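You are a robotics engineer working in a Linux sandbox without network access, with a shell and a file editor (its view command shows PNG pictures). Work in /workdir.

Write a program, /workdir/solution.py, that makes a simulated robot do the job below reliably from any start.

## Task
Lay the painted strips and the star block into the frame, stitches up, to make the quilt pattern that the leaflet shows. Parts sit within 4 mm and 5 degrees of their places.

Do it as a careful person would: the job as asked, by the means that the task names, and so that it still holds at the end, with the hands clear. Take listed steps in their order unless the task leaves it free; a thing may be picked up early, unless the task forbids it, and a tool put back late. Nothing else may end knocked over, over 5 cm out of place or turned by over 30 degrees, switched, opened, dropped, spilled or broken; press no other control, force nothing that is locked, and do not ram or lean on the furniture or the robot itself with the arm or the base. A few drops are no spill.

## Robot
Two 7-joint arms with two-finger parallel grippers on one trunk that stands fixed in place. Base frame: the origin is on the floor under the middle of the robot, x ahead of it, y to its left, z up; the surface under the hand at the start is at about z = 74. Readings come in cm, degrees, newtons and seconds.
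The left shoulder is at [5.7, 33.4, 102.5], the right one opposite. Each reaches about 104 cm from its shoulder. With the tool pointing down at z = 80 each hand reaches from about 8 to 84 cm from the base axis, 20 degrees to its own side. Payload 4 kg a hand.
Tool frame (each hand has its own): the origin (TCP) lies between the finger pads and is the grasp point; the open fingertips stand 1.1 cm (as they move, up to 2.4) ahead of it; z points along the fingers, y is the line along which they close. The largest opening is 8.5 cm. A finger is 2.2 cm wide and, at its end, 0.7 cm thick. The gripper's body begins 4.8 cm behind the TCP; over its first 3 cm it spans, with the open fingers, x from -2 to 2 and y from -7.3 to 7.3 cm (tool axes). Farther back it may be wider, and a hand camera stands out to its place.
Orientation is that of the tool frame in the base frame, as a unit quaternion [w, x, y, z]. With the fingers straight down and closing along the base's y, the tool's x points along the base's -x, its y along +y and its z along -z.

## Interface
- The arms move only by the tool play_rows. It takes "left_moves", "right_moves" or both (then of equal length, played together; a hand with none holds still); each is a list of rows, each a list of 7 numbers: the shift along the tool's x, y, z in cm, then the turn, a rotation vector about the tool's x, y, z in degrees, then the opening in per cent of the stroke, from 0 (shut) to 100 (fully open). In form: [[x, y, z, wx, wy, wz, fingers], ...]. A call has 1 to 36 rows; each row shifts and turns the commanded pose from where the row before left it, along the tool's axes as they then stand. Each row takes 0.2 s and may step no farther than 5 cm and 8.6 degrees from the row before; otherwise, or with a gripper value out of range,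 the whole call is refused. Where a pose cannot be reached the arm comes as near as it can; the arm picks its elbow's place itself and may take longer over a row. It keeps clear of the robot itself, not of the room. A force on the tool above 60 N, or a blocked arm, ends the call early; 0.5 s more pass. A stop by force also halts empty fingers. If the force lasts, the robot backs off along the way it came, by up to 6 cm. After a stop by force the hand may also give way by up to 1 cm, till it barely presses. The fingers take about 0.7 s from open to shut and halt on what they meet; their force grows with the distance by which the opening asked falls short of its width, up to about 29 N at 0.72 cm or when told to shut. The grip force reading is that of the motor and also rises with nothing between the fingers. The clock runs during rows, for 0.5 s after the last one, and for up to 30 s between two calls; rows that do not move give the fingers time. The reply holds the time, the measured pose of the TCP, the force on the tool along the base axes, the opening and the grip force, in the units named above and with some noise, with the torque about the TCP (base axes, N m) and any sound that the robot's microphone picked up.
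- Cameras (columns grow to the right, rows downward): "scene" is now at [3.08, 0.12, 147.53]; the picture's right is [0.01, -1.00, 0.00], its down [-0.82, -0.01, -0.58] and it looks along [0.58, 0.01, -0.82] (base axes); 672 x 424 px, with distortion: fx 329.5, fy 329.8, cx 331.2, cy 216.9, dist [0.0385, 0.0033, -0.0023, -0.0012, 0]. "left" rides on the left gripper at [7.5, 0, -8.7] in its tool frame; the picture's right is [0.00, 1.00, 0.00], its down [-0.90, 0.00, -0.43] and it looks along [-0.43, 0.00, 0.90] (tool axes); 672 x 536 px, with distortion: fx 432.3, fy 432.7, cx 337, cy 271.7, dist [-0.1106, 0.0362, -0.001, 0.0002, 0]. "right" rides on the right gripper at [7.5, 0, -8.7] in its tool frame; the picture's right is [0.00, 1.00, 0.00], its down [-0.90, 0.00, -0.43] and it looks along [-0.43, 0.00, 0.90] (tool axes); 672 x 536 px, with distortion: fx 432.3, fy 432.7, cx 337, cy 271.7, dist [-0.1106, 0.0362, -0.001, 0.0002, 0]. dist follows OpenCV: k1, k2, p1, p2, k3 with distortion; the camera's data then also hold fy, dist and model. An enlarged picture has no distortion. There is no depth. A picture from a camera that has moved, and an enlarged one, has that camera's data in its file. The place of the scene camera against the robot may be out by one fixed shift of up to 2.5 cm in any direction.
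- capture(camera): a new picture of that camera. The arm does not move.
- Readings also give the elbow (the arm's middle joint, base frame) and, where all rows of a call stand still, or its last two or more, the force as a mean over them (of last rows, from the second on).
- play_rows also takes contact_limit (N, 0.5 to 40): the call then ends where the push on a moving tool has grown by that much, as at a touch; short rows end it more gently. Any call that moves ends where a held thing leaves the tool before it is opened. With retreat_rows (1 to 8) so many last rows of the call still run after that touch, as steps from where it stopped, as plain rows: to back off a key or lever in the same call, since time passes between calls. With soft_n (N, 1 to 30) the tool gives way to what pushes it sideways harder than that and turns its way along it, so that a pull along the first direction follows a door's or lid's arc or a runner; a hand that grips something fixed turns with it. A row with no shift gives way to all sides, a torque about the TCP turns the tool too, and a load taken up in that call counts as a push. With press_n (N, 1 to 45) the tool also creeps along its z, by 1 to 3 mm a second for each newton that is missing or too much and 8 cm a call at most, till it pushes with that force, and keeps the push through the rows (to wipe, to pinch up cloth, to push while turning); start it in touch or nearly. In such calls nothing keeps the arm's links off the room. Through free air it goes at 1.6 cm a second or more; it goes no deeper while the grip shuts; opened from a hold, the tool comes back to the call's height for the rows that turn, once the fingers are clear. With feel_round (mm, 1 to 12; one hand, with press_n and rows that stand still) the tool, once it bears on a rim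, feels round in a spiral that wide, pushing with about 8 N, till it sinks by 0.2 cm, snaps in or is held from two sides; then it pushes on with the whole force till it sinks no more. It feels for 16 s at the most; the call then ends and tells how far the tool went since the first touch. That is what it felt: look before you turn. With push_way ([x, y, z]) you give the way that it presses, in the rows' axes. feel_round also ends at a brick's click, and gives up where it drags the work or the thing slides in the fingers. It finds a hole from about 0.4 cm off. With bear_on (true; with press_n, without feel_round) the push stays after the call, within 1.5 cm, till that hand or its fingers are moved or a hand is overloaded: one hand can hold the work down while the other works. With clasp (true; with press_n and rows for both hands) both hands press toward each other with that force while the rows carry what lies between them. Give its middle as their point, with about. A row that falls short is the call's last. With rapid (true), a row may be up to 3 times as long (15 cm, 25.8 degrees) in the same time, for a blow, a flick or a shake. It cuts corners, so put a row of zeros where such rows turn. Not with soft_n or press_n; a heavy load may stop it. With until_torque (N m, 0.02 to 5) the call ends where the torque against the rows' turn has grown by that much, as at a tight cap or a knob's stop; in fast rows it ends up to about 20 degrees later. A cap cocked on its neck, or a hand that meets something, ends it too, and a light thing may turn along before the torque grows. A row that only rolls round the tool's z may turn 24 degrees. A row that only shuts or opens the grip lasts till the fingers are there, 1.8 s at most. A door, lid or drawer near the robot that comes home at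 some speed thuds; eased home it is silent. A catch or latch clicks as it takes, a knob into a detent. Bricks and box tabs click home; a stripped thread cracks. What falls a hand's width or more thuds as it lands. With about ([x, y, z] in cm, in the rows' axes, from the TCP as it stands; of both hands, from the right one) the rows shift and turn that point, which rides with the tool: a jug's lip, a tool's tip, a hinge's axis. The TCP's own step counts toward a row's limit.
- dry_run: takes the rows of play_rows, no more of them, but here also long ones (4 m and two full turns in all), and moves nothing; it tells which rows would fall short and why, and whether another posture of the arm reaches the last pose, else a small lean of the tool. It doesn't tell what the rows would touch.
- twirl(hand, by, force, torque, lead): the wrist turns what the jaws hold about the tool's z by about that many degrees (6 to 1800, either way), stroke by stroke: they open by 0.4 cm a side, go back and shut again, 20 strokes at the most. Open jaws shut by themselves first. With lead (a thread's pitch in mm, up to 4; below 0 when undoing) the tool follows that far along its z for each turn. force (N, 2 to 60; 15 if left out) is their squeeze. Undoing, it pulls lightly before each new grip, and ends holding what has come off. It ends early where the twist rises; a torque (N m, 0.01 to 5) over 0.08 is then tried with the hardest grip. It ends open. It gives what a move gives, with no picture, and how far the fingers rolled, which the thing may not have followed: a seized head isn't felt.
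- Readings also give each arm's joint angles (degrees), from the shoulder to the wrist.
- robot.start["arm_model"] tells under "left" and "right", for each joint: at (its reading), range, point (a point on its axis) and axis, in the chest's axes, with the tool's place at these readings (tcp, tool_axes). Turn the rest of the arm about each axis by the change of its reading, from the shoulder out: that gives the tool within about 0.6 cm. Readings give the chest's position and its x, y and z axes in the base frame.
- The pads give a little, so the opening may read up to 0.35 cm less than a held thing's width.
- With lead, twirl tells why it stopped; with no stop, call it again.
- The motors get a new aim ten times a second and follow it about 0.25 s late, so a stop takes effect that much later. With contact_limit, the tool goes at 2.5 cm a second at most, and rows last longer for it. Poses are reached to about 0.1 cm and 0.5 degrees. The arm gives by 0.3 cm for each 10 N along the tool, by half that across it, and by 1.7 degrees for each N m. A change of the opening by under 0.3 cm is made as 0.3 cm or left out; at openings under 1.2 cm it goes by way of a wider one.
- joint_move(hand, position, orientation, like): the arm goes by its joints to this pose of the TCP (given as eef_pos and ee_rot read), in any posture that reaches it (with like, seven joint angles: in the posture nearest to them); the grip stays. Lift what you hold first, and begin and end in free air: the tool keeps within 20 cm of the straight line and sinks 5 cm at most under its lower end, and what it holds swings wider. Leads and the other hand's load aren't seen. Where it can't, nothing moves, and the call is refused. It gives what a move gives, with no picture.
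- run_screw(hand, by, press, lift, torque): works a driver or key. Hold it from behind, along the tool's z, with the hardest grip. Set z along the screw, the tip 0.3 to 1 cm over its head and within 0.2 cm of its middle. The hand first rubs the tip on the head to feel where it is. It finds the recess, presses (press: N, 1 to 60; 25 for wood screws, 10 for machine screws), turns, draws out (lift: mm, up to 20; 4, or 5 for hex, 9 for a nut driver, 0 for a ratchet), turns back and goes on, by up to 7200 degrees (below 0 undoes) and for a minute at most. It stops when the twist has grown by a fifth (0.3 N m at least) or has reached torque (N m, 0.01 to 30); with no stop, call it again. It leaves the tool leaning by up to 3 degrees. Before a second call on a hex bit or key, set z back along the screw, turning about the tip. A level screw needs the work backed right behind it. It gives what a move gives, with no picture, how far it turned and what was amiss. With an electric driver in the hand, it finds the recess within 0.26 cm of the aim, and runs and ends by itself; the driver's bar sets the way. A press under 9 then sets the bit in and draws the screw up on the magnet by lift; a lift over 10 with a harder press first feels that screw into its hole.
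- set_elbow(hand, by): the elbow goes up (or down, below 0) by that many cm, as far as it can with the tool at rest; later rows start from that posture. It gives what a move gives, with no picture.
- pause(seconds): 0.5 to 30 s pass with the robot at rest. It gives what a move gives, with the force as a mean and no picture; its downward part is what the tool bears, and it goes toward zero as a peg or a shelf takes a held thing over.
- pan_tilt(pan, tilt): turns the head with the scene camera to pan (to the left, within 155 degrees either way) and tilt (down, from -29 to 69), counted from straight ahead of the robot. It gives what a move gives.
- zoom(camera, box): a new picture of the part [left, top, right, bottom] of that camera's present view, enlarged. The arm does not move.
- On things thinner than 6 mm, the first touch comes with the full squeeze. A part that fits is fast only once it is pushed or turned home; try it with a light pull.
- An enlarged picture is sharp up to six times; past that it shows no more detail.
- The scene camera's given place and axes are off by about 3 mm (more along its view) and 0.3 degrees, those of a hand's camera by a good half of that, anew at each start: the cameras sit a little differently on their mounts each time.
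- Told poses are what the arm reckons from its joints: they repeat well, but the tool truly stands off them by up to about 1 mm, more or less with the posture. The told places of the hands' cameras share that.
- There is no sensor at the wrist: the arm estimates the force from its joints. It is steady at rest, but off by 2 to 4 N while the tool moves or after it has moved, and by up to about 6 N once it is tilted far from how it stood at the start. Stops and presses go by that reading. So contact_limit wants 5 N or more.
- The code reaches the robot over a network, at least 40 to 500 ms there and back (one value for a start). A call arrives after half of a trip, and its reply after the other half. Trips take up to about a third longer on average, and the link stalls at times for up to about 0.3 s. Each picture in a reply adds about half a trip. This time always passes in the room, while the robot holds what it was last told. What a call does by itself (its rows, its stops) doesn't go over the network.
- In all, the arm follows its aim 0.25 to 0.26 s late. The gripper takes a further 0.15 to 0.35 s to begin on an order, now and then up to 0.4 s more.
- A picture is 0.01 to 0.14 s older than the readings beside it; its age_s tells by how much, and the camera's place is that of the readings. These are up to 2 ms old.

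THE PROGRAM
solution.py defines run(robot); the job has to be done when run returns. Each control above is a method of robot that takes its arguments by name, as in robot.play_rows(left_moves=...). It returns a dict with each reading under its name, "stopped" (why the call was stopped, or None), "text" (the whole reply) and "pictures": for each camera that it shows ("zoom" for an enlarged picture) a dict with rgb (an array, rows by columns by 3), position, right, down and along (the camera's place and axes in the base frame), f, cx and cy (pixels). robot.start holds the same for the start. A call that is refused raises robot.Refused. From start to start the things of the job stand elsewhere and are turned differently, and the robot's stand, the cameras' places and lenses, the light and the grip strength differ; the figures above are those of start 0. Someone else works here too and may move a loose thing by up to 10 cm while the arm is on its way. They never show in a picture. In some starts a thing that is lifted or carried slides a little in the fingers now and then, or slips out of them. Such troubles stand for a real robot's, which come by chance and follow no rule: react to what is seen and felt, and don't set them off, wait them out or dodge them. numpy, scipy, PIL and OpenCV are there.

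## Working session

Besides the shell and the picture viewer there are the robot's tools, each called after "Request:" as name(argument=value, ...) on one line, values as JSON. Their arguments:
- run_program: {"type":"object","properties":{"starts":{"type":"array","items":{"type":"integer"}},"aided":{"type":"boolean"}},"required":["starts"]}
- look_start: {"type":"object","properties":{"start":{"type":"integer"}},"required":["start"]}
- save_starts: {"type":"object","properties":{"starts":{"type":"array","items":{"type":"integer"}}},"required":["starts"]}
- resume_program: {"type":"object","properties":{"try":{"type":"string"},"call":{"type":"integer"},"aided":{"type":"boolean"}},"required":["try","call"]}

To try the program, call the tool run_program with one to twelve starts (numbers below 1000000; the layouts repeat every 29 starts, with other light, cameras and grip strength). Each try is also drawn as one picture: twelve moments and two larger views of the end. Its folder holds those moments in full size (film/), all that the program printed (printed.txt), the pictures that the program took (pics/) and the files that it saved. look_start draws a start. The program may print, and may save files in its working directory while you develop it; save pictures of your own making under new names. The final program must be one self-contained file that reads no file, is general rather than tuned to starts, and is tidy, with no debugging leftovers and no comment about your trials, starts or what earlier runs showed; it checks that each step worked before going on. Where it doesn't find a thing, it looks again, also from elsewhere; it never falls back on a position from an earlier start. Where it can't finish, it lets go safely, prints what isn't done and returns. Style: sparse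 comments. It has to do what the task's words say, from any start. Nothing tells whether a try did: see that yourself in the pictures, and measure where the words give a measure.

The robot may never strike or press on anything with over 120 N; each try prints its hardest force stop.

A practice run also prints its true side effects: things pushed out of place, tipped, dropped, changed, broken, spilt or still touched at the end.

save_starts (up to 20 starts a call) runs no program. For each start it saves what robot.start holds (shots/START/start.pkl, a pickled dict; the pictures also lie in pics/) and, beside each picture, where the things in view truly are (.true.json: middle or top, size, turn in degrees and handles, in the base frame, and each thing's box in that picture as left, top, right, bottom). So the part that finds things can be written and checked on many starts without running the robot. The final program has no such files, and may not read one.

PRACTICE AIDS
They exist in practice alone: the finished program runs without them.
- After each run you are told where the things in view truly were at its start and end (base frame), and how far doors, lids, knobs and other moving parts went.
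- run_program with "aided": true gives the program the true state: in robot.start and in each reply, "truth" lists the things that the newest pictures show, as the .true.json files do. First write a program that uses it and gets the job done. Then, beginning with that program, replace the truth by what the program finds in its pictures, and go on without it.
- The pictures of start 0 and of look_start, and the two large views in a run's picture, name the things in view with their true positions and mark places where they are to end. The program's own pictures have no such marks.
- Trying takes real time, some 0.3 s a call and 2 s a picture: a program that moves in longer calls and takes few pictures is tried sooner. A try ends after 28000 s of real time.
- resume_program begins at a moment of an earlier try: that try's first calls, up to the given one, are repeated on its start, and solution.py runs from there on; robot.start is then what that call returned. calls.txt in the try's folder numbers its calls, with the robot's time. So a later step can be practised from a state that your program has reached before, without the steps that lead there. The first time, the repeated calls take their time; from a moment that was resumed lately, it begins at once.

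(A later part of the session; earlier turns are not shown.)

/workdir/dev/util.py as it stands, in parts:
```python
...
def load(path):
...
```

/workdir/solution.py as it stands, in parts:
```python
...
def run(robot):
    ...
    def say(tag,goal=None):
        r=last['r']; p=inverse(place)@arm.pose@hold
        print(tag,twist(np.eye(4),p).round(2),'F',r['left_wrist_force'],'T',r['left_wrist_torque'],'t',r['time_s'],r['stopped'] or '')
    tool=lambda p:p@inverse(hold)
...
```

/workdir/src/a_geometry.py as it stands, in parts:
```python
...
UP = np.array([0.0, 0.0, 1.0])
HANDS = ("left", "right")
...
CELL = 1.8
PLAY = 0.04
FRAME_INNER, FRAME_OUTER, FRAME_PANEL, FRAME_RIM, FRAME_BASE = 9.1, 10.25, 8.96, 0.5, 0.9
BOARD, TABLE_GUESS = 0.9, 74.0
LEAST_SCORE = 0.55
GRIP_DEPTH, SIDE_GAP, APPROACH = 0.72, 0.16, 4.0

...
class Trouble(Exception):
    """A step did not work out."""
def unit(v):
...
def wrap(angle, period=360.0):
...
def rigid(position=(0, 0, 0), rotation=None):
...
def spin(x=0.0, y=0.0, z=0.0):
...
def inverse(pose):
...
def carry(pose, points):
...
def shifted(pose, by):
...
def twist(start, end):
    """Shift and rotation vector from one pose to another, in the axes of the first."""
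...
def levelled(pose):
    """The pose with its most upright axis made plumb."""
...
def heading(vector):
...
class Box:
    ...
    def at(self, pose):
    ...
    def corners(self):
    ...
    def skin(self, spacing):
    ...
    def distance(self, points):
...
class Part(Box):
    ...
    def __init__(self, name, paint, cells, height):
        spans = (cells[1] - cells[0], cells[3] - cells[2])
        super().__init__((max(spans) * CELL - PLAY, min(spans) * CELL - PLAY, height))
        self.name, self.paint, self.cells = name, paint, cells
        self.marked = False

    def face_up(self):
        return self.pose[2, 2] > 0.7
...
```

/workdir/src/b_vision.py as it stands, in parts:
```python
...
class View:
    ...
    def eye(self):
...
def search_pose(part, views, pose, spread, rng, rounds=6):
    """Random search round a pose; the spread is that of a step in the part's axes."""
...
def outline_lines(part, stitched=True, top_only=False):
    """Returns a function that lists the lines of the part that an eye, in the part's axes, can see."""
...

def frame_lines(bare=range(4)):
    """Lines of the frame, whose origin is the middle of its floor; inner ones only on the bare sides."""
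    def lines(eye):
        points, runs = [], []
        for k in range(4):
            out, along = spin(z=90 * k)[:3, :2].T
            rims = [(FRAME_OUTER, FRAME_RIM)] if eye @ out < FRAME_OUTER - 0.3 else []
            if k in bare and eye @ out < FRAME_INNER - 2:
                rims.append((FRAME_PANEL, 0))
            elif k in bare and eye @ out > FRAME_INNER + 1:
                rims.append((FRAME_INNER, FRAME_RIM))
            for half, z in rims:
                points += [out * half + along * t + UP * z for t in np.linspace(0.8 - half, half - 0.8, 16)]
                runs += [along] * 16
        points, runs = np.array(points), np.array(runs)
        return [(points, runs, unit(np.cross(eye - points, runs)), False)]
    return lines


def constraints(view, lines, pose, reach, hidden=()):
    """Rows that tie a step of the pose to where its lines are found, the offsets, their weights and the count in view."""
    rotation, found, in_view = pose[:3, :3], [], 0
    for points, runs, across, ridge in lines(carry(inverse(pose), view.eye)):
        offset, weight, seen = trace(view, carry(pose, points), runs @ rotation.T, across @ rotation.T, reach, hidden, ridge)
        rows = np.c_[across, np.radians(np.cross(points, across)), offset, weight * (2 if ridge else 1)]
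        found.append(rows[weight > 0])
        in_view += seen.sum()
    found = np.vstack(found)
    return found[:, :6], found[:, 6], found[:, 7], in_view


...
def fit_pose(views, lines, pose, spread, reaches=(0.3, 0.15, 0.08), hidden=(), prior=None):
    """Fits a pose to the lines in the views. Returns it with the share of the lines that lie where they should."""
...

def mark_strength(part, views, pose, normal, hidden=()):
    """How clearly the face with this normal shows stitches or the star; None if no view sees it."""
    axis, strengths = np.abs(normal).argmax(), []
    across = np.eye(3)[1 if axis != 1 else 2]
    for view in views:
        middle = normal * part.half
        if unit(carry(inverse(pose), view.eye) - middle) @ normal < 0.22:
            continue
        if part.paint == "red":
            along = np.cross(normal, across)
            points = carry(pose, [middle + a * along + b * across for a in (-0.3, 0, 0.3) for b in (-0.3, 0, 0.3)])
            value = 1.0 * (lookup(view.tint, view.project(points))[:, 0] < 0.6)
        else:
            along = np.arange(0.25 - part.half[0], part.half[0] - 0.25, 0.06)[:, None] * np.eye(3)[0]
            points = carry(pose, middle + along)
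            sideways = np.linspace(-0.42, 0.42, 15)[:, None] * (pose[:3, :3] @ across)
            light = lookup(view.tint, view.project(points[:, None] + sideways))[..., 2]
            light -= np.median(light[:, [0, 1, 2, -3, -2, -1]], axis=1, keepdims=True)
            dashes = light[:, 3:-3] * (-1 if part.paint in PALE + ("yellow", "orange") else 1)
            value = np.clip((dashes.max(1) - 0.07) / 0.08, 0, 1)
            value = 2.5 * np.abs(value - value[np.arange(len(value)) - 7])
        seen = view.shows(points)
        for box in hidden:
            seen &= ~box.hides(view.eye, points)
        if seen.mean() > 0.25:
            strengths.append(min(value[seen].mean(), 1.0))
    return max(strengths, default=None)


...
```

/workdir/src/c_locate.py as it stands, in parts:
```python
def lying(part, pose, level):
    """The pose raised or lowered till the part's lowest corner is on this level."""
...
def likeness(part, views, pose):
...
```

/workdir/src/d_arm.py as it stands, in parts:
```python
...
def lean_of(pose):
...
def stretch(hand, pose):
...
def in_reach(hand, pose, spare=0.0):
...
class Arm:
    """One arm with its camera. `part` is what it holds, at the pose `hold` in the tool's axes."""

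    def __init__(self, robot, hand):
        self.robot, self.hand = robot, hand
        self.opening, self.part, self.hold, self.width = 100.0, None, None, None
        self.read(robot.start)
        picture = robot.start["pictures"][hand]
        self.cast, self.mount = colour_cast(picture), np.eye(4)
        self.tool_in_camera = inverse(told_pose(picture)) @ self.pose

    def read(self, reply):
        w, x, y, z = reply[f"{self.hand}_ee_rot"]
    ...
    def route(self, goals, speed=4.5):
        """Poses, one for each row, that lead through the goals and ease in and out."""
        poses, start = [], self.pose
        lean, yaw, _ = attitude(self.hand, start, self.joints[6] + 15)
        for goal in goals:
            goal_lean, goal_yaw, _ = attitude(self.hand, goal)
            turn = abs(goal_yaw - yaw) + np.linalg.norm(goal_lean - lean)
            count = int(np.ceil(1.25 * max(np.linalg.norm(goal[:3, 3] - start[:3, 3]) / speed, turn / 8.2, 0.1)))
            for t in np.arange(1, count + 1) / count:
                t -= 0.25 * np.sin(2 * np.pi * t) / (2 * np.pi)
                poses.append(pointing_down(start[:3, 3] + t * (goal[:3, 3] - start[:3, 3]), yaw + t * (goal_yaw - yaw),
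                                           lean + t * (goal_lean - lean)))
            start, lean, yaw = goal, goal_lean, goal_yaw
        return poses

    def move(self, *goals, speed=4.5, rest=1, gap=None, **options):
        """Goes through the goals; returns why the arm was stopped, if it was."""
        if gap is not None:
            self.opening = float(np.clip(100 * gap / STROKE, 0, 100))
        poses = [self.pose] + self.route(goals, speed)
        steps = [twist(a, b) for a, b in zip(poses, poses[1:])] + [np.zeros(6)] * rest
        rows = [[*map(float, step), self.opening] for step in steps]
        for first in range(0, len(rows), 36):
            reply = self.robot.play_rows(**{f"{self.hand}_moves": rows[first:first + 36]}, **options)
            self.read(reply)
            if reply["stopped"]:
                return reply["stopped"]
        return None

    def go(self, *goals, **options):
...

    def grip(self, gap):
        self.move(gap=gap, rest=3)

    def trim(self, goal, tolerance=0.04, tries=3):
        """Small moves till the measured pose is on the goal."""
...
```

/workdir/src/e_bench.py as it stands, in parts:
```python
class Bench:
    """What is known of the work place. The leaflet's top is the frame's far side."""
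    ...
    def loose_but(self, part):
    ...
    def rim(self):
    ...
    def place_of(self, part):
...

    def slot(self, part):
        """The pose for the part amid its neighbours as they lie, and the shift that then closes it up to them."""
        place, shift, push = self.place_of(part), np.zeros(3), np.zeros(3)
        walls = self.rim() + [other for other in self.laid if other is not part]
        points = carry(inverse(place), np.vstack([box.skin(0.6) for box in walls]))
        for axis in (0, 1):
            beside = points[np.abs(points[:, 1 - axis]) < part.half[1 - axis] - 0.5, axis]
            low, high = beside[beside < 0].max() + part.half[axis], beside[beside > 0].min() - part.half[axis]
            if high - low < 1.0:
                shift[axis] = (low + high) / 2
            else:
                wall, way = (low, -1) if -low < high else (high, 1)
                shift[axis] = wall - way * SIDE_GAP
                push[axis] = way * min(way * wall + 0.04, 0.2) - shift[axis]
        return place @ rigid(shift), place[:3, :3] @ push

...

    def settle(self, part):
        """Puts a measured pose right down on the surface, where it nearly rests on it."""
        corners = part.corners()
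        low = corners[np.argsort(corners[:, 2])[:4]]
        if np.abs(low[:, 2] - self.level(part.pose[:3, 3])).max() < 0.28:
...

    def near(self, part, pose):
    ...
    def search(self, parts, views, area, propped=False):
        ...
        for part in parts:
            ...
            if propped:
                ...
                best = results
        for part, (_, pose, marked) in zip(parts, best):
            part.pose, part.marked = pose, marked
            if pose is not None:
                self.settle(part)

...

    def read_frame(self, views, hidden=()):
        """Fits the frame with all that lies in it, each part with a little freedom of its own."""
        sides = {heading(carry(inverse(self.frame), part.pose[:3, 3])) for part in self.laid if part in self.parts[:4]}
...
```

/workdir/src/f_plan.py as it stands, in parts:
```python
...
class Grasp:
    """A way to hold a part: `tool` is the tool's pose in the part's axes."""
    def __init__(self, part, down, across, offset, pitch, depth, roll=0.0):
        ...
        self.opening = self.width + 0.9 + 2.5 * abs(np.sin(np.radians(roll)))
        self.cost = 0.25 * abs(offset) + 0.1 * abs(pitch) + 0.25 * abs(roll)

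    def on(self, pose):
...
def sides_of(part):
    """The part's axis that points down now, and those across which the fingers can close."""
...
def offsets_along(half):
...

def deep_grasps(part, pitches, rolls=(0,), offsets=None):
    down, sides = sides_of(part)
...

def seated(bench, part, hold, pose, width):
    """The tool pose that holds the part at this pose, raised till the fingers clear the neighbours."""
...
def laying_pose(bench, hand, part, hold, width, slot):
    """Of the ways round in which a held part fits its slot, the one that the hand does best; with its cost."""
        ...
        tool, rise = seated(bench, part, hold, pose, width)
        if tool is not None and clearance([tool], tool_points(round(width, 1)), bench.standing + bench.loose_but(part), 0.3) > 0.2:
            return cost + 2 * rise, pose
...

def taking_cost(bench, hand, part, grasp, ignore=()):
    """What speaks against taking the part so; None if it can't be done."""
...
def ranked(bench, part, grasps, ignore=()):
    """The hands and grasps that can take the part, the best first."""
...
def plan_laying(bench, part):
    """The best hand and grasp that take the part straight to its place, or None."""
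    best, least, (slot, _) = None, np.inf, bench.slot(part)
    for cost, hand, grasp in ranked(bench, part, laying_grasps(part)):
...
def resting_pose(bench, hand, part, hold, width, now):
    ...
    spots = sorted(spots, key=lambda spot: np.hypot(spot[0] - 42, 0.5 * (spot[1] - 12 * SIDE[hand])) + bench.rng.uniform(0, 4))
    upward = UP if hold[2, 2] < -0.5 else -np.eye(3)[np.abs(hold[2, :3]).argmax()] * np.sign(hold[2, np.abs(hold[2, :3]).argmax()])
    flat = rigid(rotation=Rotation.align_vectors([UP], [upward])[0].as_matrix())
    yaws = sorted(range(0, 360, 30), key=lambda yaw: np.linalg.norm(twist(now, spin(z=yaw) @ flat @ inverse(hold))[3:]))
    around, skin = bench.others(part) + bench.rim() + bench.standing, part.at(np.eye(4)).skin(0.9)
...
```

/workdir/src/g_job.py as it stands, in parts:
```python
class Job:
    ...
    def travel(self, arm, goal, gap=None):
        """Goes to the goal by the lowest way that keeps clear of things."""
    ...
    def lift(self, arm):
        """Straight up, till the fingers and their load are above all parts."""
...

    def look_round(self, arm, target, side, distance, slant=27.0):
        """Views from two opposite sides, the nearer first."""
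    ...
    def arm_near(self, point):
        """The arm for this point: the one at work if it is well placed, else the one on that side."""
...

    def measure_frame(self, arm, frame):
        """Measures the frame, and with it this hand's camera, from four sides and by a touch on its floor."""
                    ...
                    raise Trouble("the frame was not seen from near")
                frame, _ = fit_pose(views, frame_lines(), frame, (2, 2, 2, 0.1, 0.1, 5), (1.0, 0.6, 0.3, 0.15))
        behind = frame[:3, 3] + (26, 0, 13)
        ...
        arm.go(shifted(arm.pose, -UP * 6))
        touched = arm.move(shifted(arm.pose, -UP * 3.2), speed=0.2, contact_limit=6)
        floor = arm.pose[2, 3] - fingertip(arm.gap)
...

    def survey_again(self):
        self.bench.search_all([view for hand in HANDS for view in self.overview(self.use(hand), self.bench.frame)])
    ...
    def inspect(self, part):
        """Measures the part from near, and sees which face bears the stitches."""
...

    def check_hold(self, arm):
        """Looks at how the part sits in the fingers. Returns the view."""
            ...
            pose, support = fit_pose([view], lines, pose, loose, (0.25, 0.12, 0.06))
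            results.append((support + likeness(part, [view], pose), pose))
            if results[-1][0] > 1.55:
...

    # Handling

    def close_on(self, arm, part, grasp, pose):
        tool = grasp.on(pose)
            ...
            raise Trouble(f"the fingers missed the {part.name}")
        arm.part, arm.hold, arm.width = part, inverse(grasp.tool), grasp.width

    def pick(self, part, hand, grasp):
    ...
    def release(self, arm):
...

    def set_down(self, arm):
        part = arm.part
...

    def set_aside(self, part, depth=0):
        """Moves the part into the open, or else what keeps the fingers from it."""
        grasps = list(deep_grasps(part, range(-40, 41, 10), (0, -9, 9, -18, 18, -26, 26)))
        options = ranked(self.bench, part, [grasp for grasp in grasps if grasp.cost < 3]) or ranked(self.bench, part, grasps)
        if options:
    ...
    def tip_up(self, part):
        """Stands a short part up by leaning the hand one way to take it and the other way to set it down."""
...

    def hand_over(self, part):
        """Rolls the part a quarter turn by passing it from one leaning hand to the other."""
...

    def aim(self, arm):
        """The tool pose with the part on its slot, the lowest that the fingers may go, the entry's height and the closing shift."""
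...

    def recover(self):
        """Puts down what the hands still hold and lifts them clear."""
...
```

View /tmp/a.png

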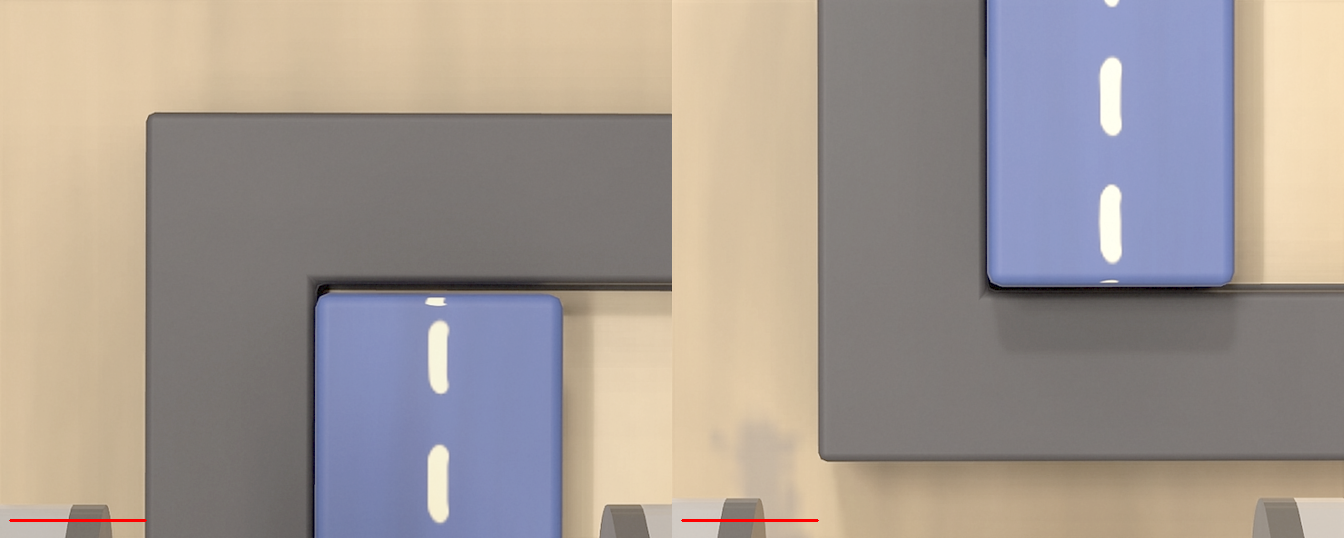

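```bash
cd /workdir && python3 - <<'E'
import re
def sub(path, old, new, count=1):
    s=open(path).read(); assert s.count(old)>=1, (path, old[:60]); open(path,'w').write(s.replace(old,new,count))
def cut(path, start, end, new):
    s=open(path).read(); i=s.index(start); j=s.index(end,i) if end else len(s); open(path,'w').write(s[:i]+new+s[j:])
A,B,D,E_,F,G=('src/'+n for n in ('a_geometry.py','b_vision.py','d_arm.py','e_bench.py','f_plan.py','g_job.py'))
sub(A,'= 9.1, 10.25, 8.96, 0.5, 0.9','= 9.04, 10.25, 8.96, 0.5, 0.9')
sub(A,'GRIP_DEPTH, SIDE_GAP, APPROACH = 0.72, 0.16, 4.0','GRIP_DEPTH, ENTRY_GAP, APPROACH = 0.68, 0.35, 4.0')
sub(A,'''        self.name, self.paint, self.cells = name, paint, cells
        self.marked = False
''','''        self.name, self.paint, self.cells = name, paint, cells
        self.square = spans[0] == spans[1]
        self.slack = FRAME_INNER - 5 * CELL + PLAY * (min(cells[0], cells[2], 10 - cells[1], 10 - cells[3]) + 0.5)
''')
cut(B,'def frame_lines(','def constraints(','''def frame_lines(eye):
    """The lines of the empty frame, whose origin is the middle of its floor."""
    points, runs = [], []
    for k in range(4):
        out, along = spin(z=90 * k)[:3, :2].T
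        rims = [(FRAME_OUTER, FRAME_RIM)] if eye @ out < FRAME_OUTER - 0.3 else []
        rims.append((FRAME_PANEL, 0) if eye @ out < FRAME_INNER + 1 else (FRAME_INNER, FRAME_RIM))
        for half, z in rims:
            points += [out * half + along * t + UP * z for t in np.linspace(0.8 - half, half - 0.8, 16)]
            runs += [along] * 16
    points, runs = np.array(points), np.array(runs)
    return [(points, runs, unit(np.cross(eye - points, runs)), False)]


''')
sub('src/c_locate.py','frame_lines()','frame_lines')
sub(G,'frame_lines()','frame_lines')
sub(D,'turn / 8.2, 0.1)','turn / min(4 * speed, 8.2), 0.1)')
sub(D,'''    """One arm with its camera. `part` is what it holds, at the pose `hold` in the tool's axes."""''','''    """One arm with its camera. `part` is what it holds, at the pose `hold` in the tool's axes.

    `skew` is how much farther out the camera shows that part than it is.
    """''')
sub(D,'''        self.opening, self.part, self.hold, self.width = 100.0, None, None, None''','''        self.opening, self.part, self.hold, self.width, self.skew = 100.0, None, None, None, 0.0''')
sub(D,'''    def grip(self, gap):''','''    def slide(self, way, distance):
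        """Slowly sideways, till the load touches something."""
        self.move(shifted(self.pose, way * distance), speed=0.08, contact_limit=6)

    def grip(self, gap):''')
cut(E_,'    def slot(self, part):','    def settle(','''    def outward(self, part):
        """The direction from the part's place to the side of the frame that it runs along; zero for the block."""
        place = self.place_of(part)
        return place[:3, 1] * np.sign(place[:3, 1] @ (place[:3, 3] - self.frame[:3, 3])) * (not part.square)

    def slot(self, part):
        """The part's place, closed up to what lies outside it."""
        return shifted(self.place_of(part), self.outward(part) * part.slack)

    def wall_height(self, part, pose, way):
        """How high the rim or the laid part stands that adjoins this side of the part."""
        point = carry(pose, way * (part.half + 0.8) + UP * (0.5 - part.half[2]))
        return max([2 * other.half[2] for other in self.laid if other.distance(point) < 0], default=FRAME_RIM)

    def misfit(self, part, pose):
        """How far the part is off its slot: (sideways, up, turned)."""
        slot = self.slot(part)
        turned = wrap(heading(pose[:3, 0]) - heading(slot[:3, 0]), 90 if part.square else 180)
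        top = carry(pose, np.array(list(itertools.product((-1, 1), (-1, 1), (1,)))) * part.half)[:, 2]
        return np.linalg.norm(pose[:2, 3] - slot[:2, 3]), np.abs(top - self.floor - 2 * part.half[2]).max(), abs(turned)

    def over_frame(self, part):
        return part.pose is not None and np.abs(carry(inverse(self.frame), part.skin(1.0))[:, :2]).max(1).min() < FRAME_INNER + 0.5

    def confirm(self, part, views):
        """Whether the views show the part down in its slot with its mark up; if so its pose is set."""
        slot = self.slot(part)
        hidden = self.near(part, slot) + self.rim()
        pose, support = fit_pose(views, outline_lines(part, top_only=True), slot, (0.25, 0.25, 0.2, 1, 2, 2), hidden=hidden)
        aside, up, turned = self.misfit(part, pose)
        if support < 0.4 or aside > 0.4 or up > 0.28 or turned > 4 or (mark_strength(part, views, pose, UP, hidden) or 0) < 0.4:
            return False
        part.pose = lying(part, levelled(pose), self.floor)
        return True

''')
cut(E_,'\n    def read_frame(',None,'')
sub(E_,'''        for part, (_, pose, marked) in zip(parts, best):
            part.pose, part.marked = pose, marked
''','''        for part, (_, pose, _) in zip(parts, best):
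            part.pose = pose
''')
cut(F,'def deep_grasps(','def seated(','''def deep_grasps(part, pitches, rolls=(0,), offsets=None, depths=(1.5,)):
    down, sides = sides_of(part)
    for across, pitch, roll, most in itertools.product(sides, pitches, rolls, depths):
        slant = 1.1 * abs(np.sin(np.radians(pitch))) + 1.7 * abs(np.sin(np.radians(roll)))
        depth = min(most, 2 * abs(down @ part.half) - 0.35) - slant
        for offset in offsets or offsets_along(abs(np.cross(across, down) @ part.half)):
            if depth > 0.25:
                yield Grasp(part, down, across, offset, pitch, depth, roll)


def turned_alike(part, pose):
    """The poses that look the same as this one."""
    return [pose @ spin(z=yaw) for yaw in range(0, 360, 90 if part.square else 180)]


''')
sub(F,'''0.1 * abs(pitch) + 0.25 * abs(roll)''','''0.1 * abs(pitch) + 0.25 * abs(roll) + 5 * max(0.9 - depth, 0)''')
sub(F,'best, least, (slot, _) = None, np.inf, bench.slot(part)','best, least, slot = None, np.inf, bench.slot(part)')
sub(F,'def taking_cost(','''def entries(bench, hand, part, hold, slot):
    """The ways into the slot, the best first. The part is tilted so that one end, or corner, dips in short of its wall.

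    Each way is that pose and the directions, in the slot's axes, in which the part then slides to the wall.
    """
    axes, options = np.eye(3)[:1 + part.square], []
    for signs in itertools.product((1, -1), repeat=len(axes)):
        ways = axes * np.array(signs)[:, None]
        lead, trail = (bench.wall_height(part, slot, sign * ways[0]) for sign in (1, -1))
        length = 2 * part.half[0] - ENTRY_GAP
        tilt = np.clip((0.6 + trail - lead) / length, 0.01, 0.16)
        window, corner = length * tilt + lead - trail, (ways.sum(0) - UP) * part.half
        pose = slot @ rigid(corner - ENTRY_GAP * ways.sum(0) + UP * (lead - window / 2))
        pose = shifted(pose @ spin(*np.degrees(tilt) * np.cross(UP, ways.sum(0))) @ rigid(-corner), -ENTRY_GAP * bench.outward(part))
        tool = pose @ inverse(hold)
        if window > 0.4 and in_reach(hand, tool, -0.7):
            options.append((trail - lead + 0.1 * max(stretch(hand, tool) - 69, 0) + 0.01 * lean_of(tool), pose, ways))
    return [option[1:] for option in sorted(options, key=lambda option: option[0])]


def taking_cost(''')
sub(F,'''    upward = UP if hold[2, 2] < -0.5 else -np.eye(3)[np.abs(hold[2, :3]).argmax()] * np.sign(hold[2, np.abs(hold[2, :3]).argmax()])
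    flat = rigid(rotation=Rotation.align_vectors([UP], [upward])[0].as_matrix())
''','''    axis = 2 if hold[2, 2] < -0.5 else np.abs(hold[2, :3]).argmax()
    flat = rigid(rotation=Rotation.align_vectors([UP], [-np.sign(hold[2, axis]) * np.eye(3)[axis]])[0].as_matrix())
''')
cut(G,'    def check_hold(','    # Handling','''    def see_hold(self, arm):
        """The pose of the held part in the tool's axes, as the camera shows it."""
        view, part = arm.look(), arm.part
        across = np.abs(arm.hold[1, :3]) > 0.7
        along = np.abs(arm.hold[0, :3]) == np.abs(arm.hold[0, :3]).max()
        loose = np.r_[np.where(across, 0.04, np.where(along, 0.5, 0.3)), np.where(across, 2.0, 0.3)]
        lines, results = outline_lines(part, stitched=arm.hold[2, 2] < -0.5), []
        for scale in (0, 1, 2.5, 4):
            pose = arm.pose @ rigid(UP * arm.skew) @ arm.hold
            if scale:
                pose = search_pose(part, [view], pose, loose * np.where(np.r_[~across, across], scale, 1), self.rng, 8)
            pose, support = fit_pose([view], lines, pose, loose, (0.25, 0.12, 0.06))
            results.append((support + likeness(part, [view], pose) - 0.03 * scale, pose))
            if results[-1][0] > 1.45:
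                break
        return inverse(arm.pose) @ max(results, key=lambda result: result[0])[1]

    def check_hold(self, arm):
        """Sees whether the part has slid in the fingers."""
        if abs(arm.gap - arm.width) > 0.6:
            raise Trouble(f"the {arm.part.name} slipped out")
        arm.hold = shifted(self.see_hold(arm), -UP * arm.skew)

''')
sub(G,'''        arm.part, arm.hold, arm.width = part, inverse(grasp.tool), grasp.width
''','''        arm.part, arm.width = part, grasp.width
        arm.hold = shifted(inverse(grasp.tool), twist(arm.pose, tool)[:3] * (1, 0, 1))
        seen = self.see_hold(arm)
        arm.skew = np.clip(seen[2, 3] - arm.hold[2, 3], -0.25, 0.25)
        arm.hold = shifted(seen, -UP * arm.skew)
''')
sub(G,'''        grasps = list(deep_grasps(part, range(-40, 41, 10), (0, -9, 9, -18, 18, -26, 26)))
        options = ranked(self.bench, part, [grasp for grasp in grasps if grasp.cost < 3])''','''        grasps = list(deep_grasps(part, range(-40, 41, 10), (0, -9, 9, -18, 18, -26, 26), depths=(1.5, 0.58, 0.3)))
        options = ranked(self.bench, part, [grasp for grasp in grasps if grasp.cost < 3])''')
cut(G,'    def aim(self, arm):','    def recover(','''    def aim(self, arm, attempt):
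        """The held part's slot, how far above it the fingers have to stop, and the way in for this attempt."""
        bench, part = self.bench, arm.part
        _, slot = laying_pose(bench, arm.hand, part, arm.hold, arm.width, bench.slot(part))
        options = [] if slot is None or arm.hold[2, 2] > -0.7 else entries(bench, arm.hand, part, arm.hold, slot)
        if not options:
            raise Trouble(f"the {part.name} sits badly in the fingers")
        return slot, seated(bench, part, arm.hold, slot, arm.width)[1], *options[attempt % len(options)]

    def enter(self, arm, slot, rise, entry, ways):
        """Dips the part in, slides it to the wall, levels and lowers it. Returns whether it is down."""
        part, tool = arm.part, entry @ inverse(arm.hold)
        arm.go(shifted(tool, UP * 0.7), speed=0.8)
        arm.trim(shifted(tool, UP * 0.7), 0.08, 2)
        if arm.move(tool, speed=0.2, contact_limit=7):
            return False
        for way in ways:
            arm.slide(slot[:3, :3] @ way, ENTRY_GAP + part.slack + 0.45)
        corner = (ways.sum(0) - UP) * part.half
        level = shifted(slot, carry(arm.pose @ arm.hold, corner) - carry(slot, corner))
        down = shifted(level, UP * (slot[2, 3] + rise - level[2, 3]))
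        arm.move(level @ inverse(arm.hold), down @ inverse(arm.hold), speed=0.22, contact_limit=9)
        self.check_hold(arm)
        return part.at(arm.pose @ arm.hold).corners()[::2, 2].max() - self.bench.floor < rise + 0.32

    def insert(self, arm):
        part = arm.part
        for attempt in range(4):
            slot, _, entry, _ = self.aim(arm, attempt)
            hover = shifted(entry @ inverse(arm.hold), UP * 1.4)
            if attempt:
                arm.go(shifted(arm.pose, UP * (hover[2, 3] - arm.pose[2, 3])), speed=0.5)
            else:
                self.travel(arm, shifted(hover, UP * np.clip(arm.pose[2, 3] - hover[2, 3], 0, 2)))
            arm.go(hover, speed=1.5)
            self.check_hold(arm)
            slot, rise, entry, ways = self.aim(arm, attempt)
            if self.enter(arm, slot, rise, entry, ways):
                arm.move(shifted(arm.pose, -slot[:3, :3] @ ways.sum(0) * (part.slack + 0.08)), speed=0.1, rest=0)
                if not part.square:
                    arm.slide(self.bench.outward(part), ENTRY_GAP + 0.45)
                self.release(arm)
                self.lift(arm)
                return
        arm.go(shifted(arm.pose, UP * (hover[2, 3] - arm.pose[2, 3])), speed=0.5)
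        raise Trouble(f"the {part.name} does not go in")

    def review(self, new):
        """Checks the new part, and that the others still lie right; from the first that doesn't, they count as loose."""
        bench, middle = self.bench, self.bench.frame[:3, 3]
        parts, views = bench.laid + [new], []
        doubtful = parts
        for side in bench.place_of(new)[:3, 1::-1].T:
            views = self.look_round(self.arm_near(middle), middle + UP, side, 27, 20) + views
            doubtful = [part for part in doubtful if not bench.confirm(part, views)]
            if not doubtful:
                bench.laid = parts
                return
        bench.laid = parts[:parts.index(doubtful[0])]
        raise Trouble(f"the {doubtful[0].name} is not in its place")

    def advance(self, part):
        """One step toward having the part in its place."""
        bench = self.bench
        for other in bench.loose_but(part)[::-1]:
            if bench.over_frame(other):
                self.inspect(other)
                if bench.over_frame(other):
                    return self.set_aside(other)
        self.inspect(part)
        if part.face_up():
            plan = plan_laying(bench, part)
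            if plan:
                self.insert(self.pick(part, *plan))
                return self.review(part)
        elif self.tip_up(part) or (abs(part.pose[2, 0]) < 0.7 and self.hand_over(part)):
            return
        self.set_aside(part)

''')
E
cat > dev/x_log.py <<'E'


# ---- development harness ----
import time, traceback, pickle, io, sys, os
RESUME=None
LOG=open('log.txt','w',buffering=1); T0=time.time(); STATE={'n':0,'view':None,'t':0,'like':None,'fit':(None,None),'mark':None}
def log(*a): print('%4d %5.0f'%(STATE['n'],STATE['t']),*a,file=LOG)
_print=print
def fmt(x):
    if isinstance(x,np.ndarray): return (str(np.r_[x[:3,3],Rotation.from_matrix(x[:3,:3]).as_euler('xyz',degrees=True)].round(2)) if x.shape==(4,4) else str(x.round(2)))
    if isinstance(x,Part): return x.name
    if isinstance(x,Arm): return x.hand
    if isinstance(x,Grasp): return 'G'+fmt(x.tool)
    if isinstance(x,View): return 'V%d'%x.n
    if isinstance(x,(float,np.floating)): return '%.2f'%x
    if isinstance(x,(list,tuple)): return '('+', '.join(fmt(y) for y in x[:6])+')'
    return str(x)[:60]
np.set_printoptions(suppress=True,linewidth=200)
class Spy:
    def __init__(s,r): s.r=r; s.start=r.start; s.Refused=r.Refused
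    def __getattr__(s,k):
        def f(**kw):
            rep=getattr(s.r,k)(**kw); STATE['n']+=1; STATE['t']=rep.get('time_s',STATE['t']); STATE['rep']=rep
            STATE['stop']=rep.get('stopped')
            if rep.get('stopped') and kw.get('contact_limit')!=6: log('   STOP',rep['stopped'][:90],rep.get('left_wrist_force'),rep.get('right_wrist_force'))
            if k=='play_rows':
                for line in rep['text'].split('\n'):
                    if 'sound' in line or 'heard' in line: log('   SOUND',line[:150])
            return rep
        return f
_look=Arm.look
def look(self,*a,**k):
    v=_look(self,*a,**k); v.n=STATE['n']; STATE['view']=v; VIEWS[v.n]=(self.hand,self.cast,self.mount,self.pose,self.gap)
    return v
VIEWS={}; SNAPS=[]; Arm.look=look
def snap(job,tag,views):
    b=job.bench; held={a.part.name:a.pose@rigid(UP*a.skew)@a.hold for a in job.arms.values() if a.part}
    SNAPS.append(dict(tag=tag,n=STATE['n'],views=[v.n for v in views],frame=b.frame,parts={p.name:held.get(p.name,p.pose) for p in b.parts},laid=[p.name for p in b.laid],held=list(held)))
def spy(owner,name,after=None,enter=False,before=None):
    old=getattr(owner,name) if owner else globals()[name]
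    def f(*a,**k):
        args=a[1:] if owner else a
        if before: before(*a,**k)
        if enter: log(name,*map(fmt,args))
        r=old(*a,**k)
        if after: after(r,*a,**k)
        return r
    setattr(owner,name,f) if owner else globals().__setitem__(name,f)
def save_state(j,*a):
    b=j.bench; box=lambda x:(2*x.half,x.pose)
    STATE.setdefault('states',{})[STATE['n']]=dict(frame=b.frame,board=box(b.board),standing=[box(x) for x in b.standing],poses=[p.pose for p in b.parts],laid=[b.parts.index(p) for p in b.laid],
        seen={b.parts.index(p):v for p,v in j.last_seen.items()},arms={h:{k:v for k,v in vars(a).items() if k not in('robot','part')} for h,a in j.arms.items()})
    dump()
def dump(): pickle.dump((VIEWS,SNAPS,STATE.get('states')),open('dbg.pkl','wb'))
spy(Job,'advance',enter=True,before=save_state)
for n in ('hunt','survey_again','set_down','set_aside','hand_over','tip_up','pick','recover'): spy(Job,n,enter=True)
spy(Job,'measure_frame',lambda r,j,arm,f:log('frame',arm.hand,fmt(r[0]),twist(np.eye(4),arm.mount).round(2)))
def after_survey(r,j):
    log('standing',[(b.pose[:3,3].round().tolist(),b.half.round().tolist()) for b in j.bench.standing],'missing',[p.name for p in j.bench.parts if p.pose is None])
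spy(Job,'survey',after_survey)
spy(Job,'inspect',lambda r,j,p:(log('  inspected',fmt(p.pose),STATE.get('judge')),snap(j,'inspect',STATE['round'])))
spy(Job,'look_round',lambda r,*a:STATE.__setitem__('round',r))
spy(None,'judge',lambda r,*a:STATE.__setitem__('judge',(float(round(r[0],2)),bool(r[2]))))
spy(None,'likeness',lambda r,*a:STATE.__setitem__('like',round(r,2)))
spy(None,'mark_strength',lambda r,*a:STATE.__setitem__('mark',r and round(r,2)))
spy(None,'fit_pose',lambda r,*a,**k:STATE.__setitem__('fit',(round(r[1],2),twist(a[2],r[0]).round(2))))
spy(Job,'close_on',lambda r,j,arm,p,g,pose:(log('  closed gap',arm.gap,'err',twist(g.on(pose),arm.pose).round(2),'pre',STATE['pre'],'hold',fmt(arm.hold),'skew %.2f'%arm.skew,'fit',STATE['fit'][0],STATE['like']),snap(j,'closed',[STATE['view']])),
    before=lambda *a:STATE.__setitem__('pre','%s %s %s'%(STATE['fit'][0],STATE['like'],STATE['fit'][1] is not None and STATE['fit'][1][:2])))
def after_hold(r,j,arm):
    log('  hold',fmt(arm.hold),'fit',STATE['fit'][0],STATE['like'],'gap',arm.gap,'F',STATE['force']); snap(j,'hold',[STATE['view']])
spy(Job,'check_hold',after_hold)
_read=Arm.read
def read(self,rep): _read(self,rep); STATE['force']=rep[self.hand+'_wrist_force']
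Arm.read=read
def rel(arm): return twist(STATE['slot'],arm.pose@arm.hold).round(2)
spy(Job,'enter',lambda r,j,arm,slot,rise,entry,ways:log('  entered',r,rel(arm),'rise %.2f top %.2f'%(rise,arm.part.at(arm.pose@arm.hold).corners()[::2,2].max()-j.bench.floor)),before=lambda j,arm,slot,*a:STATE.__setitem__('slot',slot))
spy(Arm,'slide',lambda r,arm,way,d:log('  slid',(STATE['slot'][:3,:3].T@way).round()[:2],STATE['from'][:3],'->',rel(arm),'stop' if STATE['stop'] else 'free','F',STATE['force']),before=lambda arm,*a:STATE.__setitem__('from',rel(arm)))
_mis=Bench.misfit
def misfit(b,p,pose): r=_mis(b,p,pose); STATE['mis']=(r,twist(b.slot(p),pose)[:3].round(2)); STATE['mark']=None; return r
Bench.misfit=misfit
def after_confirm(r,b,p,views):
    if not r or p not in b.laid or p is b.parts[-1] or len(b.laid)==16: log('  confirm',r,p.name,fmt(STATE['mis'][0]),STATE['mis'][1],'fit',STATE['fit'][0],'mark',STATE['mark'])
    STATE.setdefault('conf',[]).append((STATE['n'],p.name,bool(r),*map(float,STATE['mis'][0]),float(STATE['fit'][0]),STATE['mark']))
    if p not in b.laid: snap(STATE['job'],'review',views)
spy(Bench,'confirm',after_confirm)
_run=run
_init=Job.__init__
def init(self,robot):
    STATE['job']=self
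    if not RESUME: return _init(self,robot)
    s=pickle.load(open('/workdir/runs/%s/dbg.pkl'%RESUME[0],'rb'))[2][RESUME[1]]; STATE['n']=RESUME[1]
    self.robot,self.rng,self.arms=robot,np.random.default_rng(0),{}
    for h in HANDS:
        a=self.arms[h]=Arm.__new__(Arm); vars(a).update(s['arms'][h],robot=robot,part=None)
    b=self.bench=Bench(s['frame'],Box(*s['board']),[Box(*x) for x in s['standing']],self.rng)
    for p,pose in zip(b.parts,s['poses']): p.pose=pose
    b.laid=[b.parts[i] for i in s['laid']]; self.last_seen={b.parts[i]:v for i,v in s['seen'].items()}
    Job.survey=lambda self:None
Job.__init__=init
def print(*a,**k):
    if 'file' in k: _print(*a,**k)
    else: log('!!',*a); STATE.setdefault('said',[]).append(' '.join(map(str,a))[:60])
def run(robot):
    try: _run(Spy(robot))
    except Exception: log(traceback.format_exc()); _print(traceback.format_exc()[-500:])
    b=STATE['job'].bench
    _print('laid',len(b.laid) if b else None,'real %.0f cpu %.0f'%(time.time()-T0,time.process_time()),STATE.get('said',[])[:6])
    dump(); pickle.dump(STATE.get('conf'),open('conf.pkl','wb'))
E
cat > dev/res.sh <<'E'
#!/bin/bash
# res.sh RUNDIR CALL : build solution.py that resumes from that state
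cd /workdir; dev/mk.sh dev/x_log.py; sed -i "s/^RESUME=None/RESUME=('$1',$2)/" solution.py
E
chmod +x dev/res.sh; dev/mk.sh dev/x_log.py; grep -n "marked" src/*.py
```

```text
src/g_job.py:177:            score, pose, marked = judge(part, views, search_pose(part, views, pose, spread_of(pose, 0.2, 0.15, 2, 1.5), self.rng), hidden)
src/g_job.py:178:            if score > LEAST_SCORE and not marked:
src/g_job.py:182:                score, pose, marked = max(other, judge(part, views, pose, hidden), key=lambda result: result[0])
```

Request:
run_program(starts=[0])

```text
start 0: the program ran to its end; ended at 1550 s after 834 calls; force stops 0; side effects: none; picture: runs/011_start0/film.png
truly, at the start (base frame, cm): short white strip middle [35.7, 15.6, 75.7], turned -58.0 degrees; long white strip middle [74.2, 0.5, 76.6], turned 33.0 degrees; short brown strip middle [77.4, 25.2, 76.6], turned 8.0 degrees; short orange strip middle [55.8, -16.5, 76.2], turned 124.0 degrees; long brown strip middle [56.4, 23.6, 76.6], turned -82.0 degrees; long orange strip middle [77.6, -30.8, 76.2], turned 171.0 degrees; short teal strip middle [74.5, 15.0, 76.2], turned 34.0 degrees; short cream strip middle [44.3, -35.8, 75.7], turned 160.0 degrees; long teal strip middle [55.2, -34.2, 76.2], turned -90.0 degrees; long cream strip middle [60.8, 32.5, 75.9], turned -90.0 degrees; short green strip middle [66.4, -33.3, 75.9], turned -90.0 degrees; short yellow strip middle [44.0, 18.0, 74.9], turned -88.0 degrees; long green strip middle [36.9, -21.0, 75.0], turned -52.0 degrees; long yellow strip middle [67.5, 33.9, 75.5], turned -117.0 degrees; short blue strip middle [60.3, -36.2, 75.5], turned 98.0 degrees; long blue strip middle [40.2, 32.7, 74.6], turned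 87.0 degrees
truly, at the end (base frame, cm): short white strip middle [35.7, 15.6, 75.7], turned -58.0 degrees; long white strip middle [74.2, 0.5, 76.6], turned 33.0 degrees; short brown strip middle [42.2, 11.5, 75.7], turned 90.0 degrees; short orange strip middle [58.0, -4.9, 77.1], turned 0.0 degrees; long brown strip middle [55.5, -0.1, 77.5], turned 90.0 degrees; long orange strip middle [62.5, -1.3, 77.1], turned -90.0 degrees; short teal strip middle [58.9, 4.3, 77.1], turned 0.0 degrees; short cream strip middle [58.0, -6.7, 76.8], turned 0.0 degrees; long teal strip middle [53.5, -0.2, 77.1], turned -90.0 degrees; long cream strip middle [64.4, -1.3, 76.8], turned 90.0 degrees; short green strip middle [58.9, 6.1, 76.8], turned 180.0 degrees; short yellow strip middle [57.9, -8.4, 76.4], turned -180.0 degrees; long green strip middle [51.7, -0.3, 76.8], turned -90.0 degrees; long yellow strip middle [66.1, -1.1, 76.4], turned 90.0 degrees; short blue strip middle [58.8, 7.9, 76.4], turned 0.0 degrees; long blue strip middle [49.8, -0.2, 76.4], turned -90.0 degrees
laid 13 real 1745 cpu 40 ['the short teal strip sits badly in the fingers', 'the left arm stopped in row 5 (left hand): the held thing le', 'the short orange strip is not in its place', 'the long brown strip sits badly in the fingers', 'the short brown strip sits badly in the fingers', 'the short brown strip sits badly in the fingers']
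```

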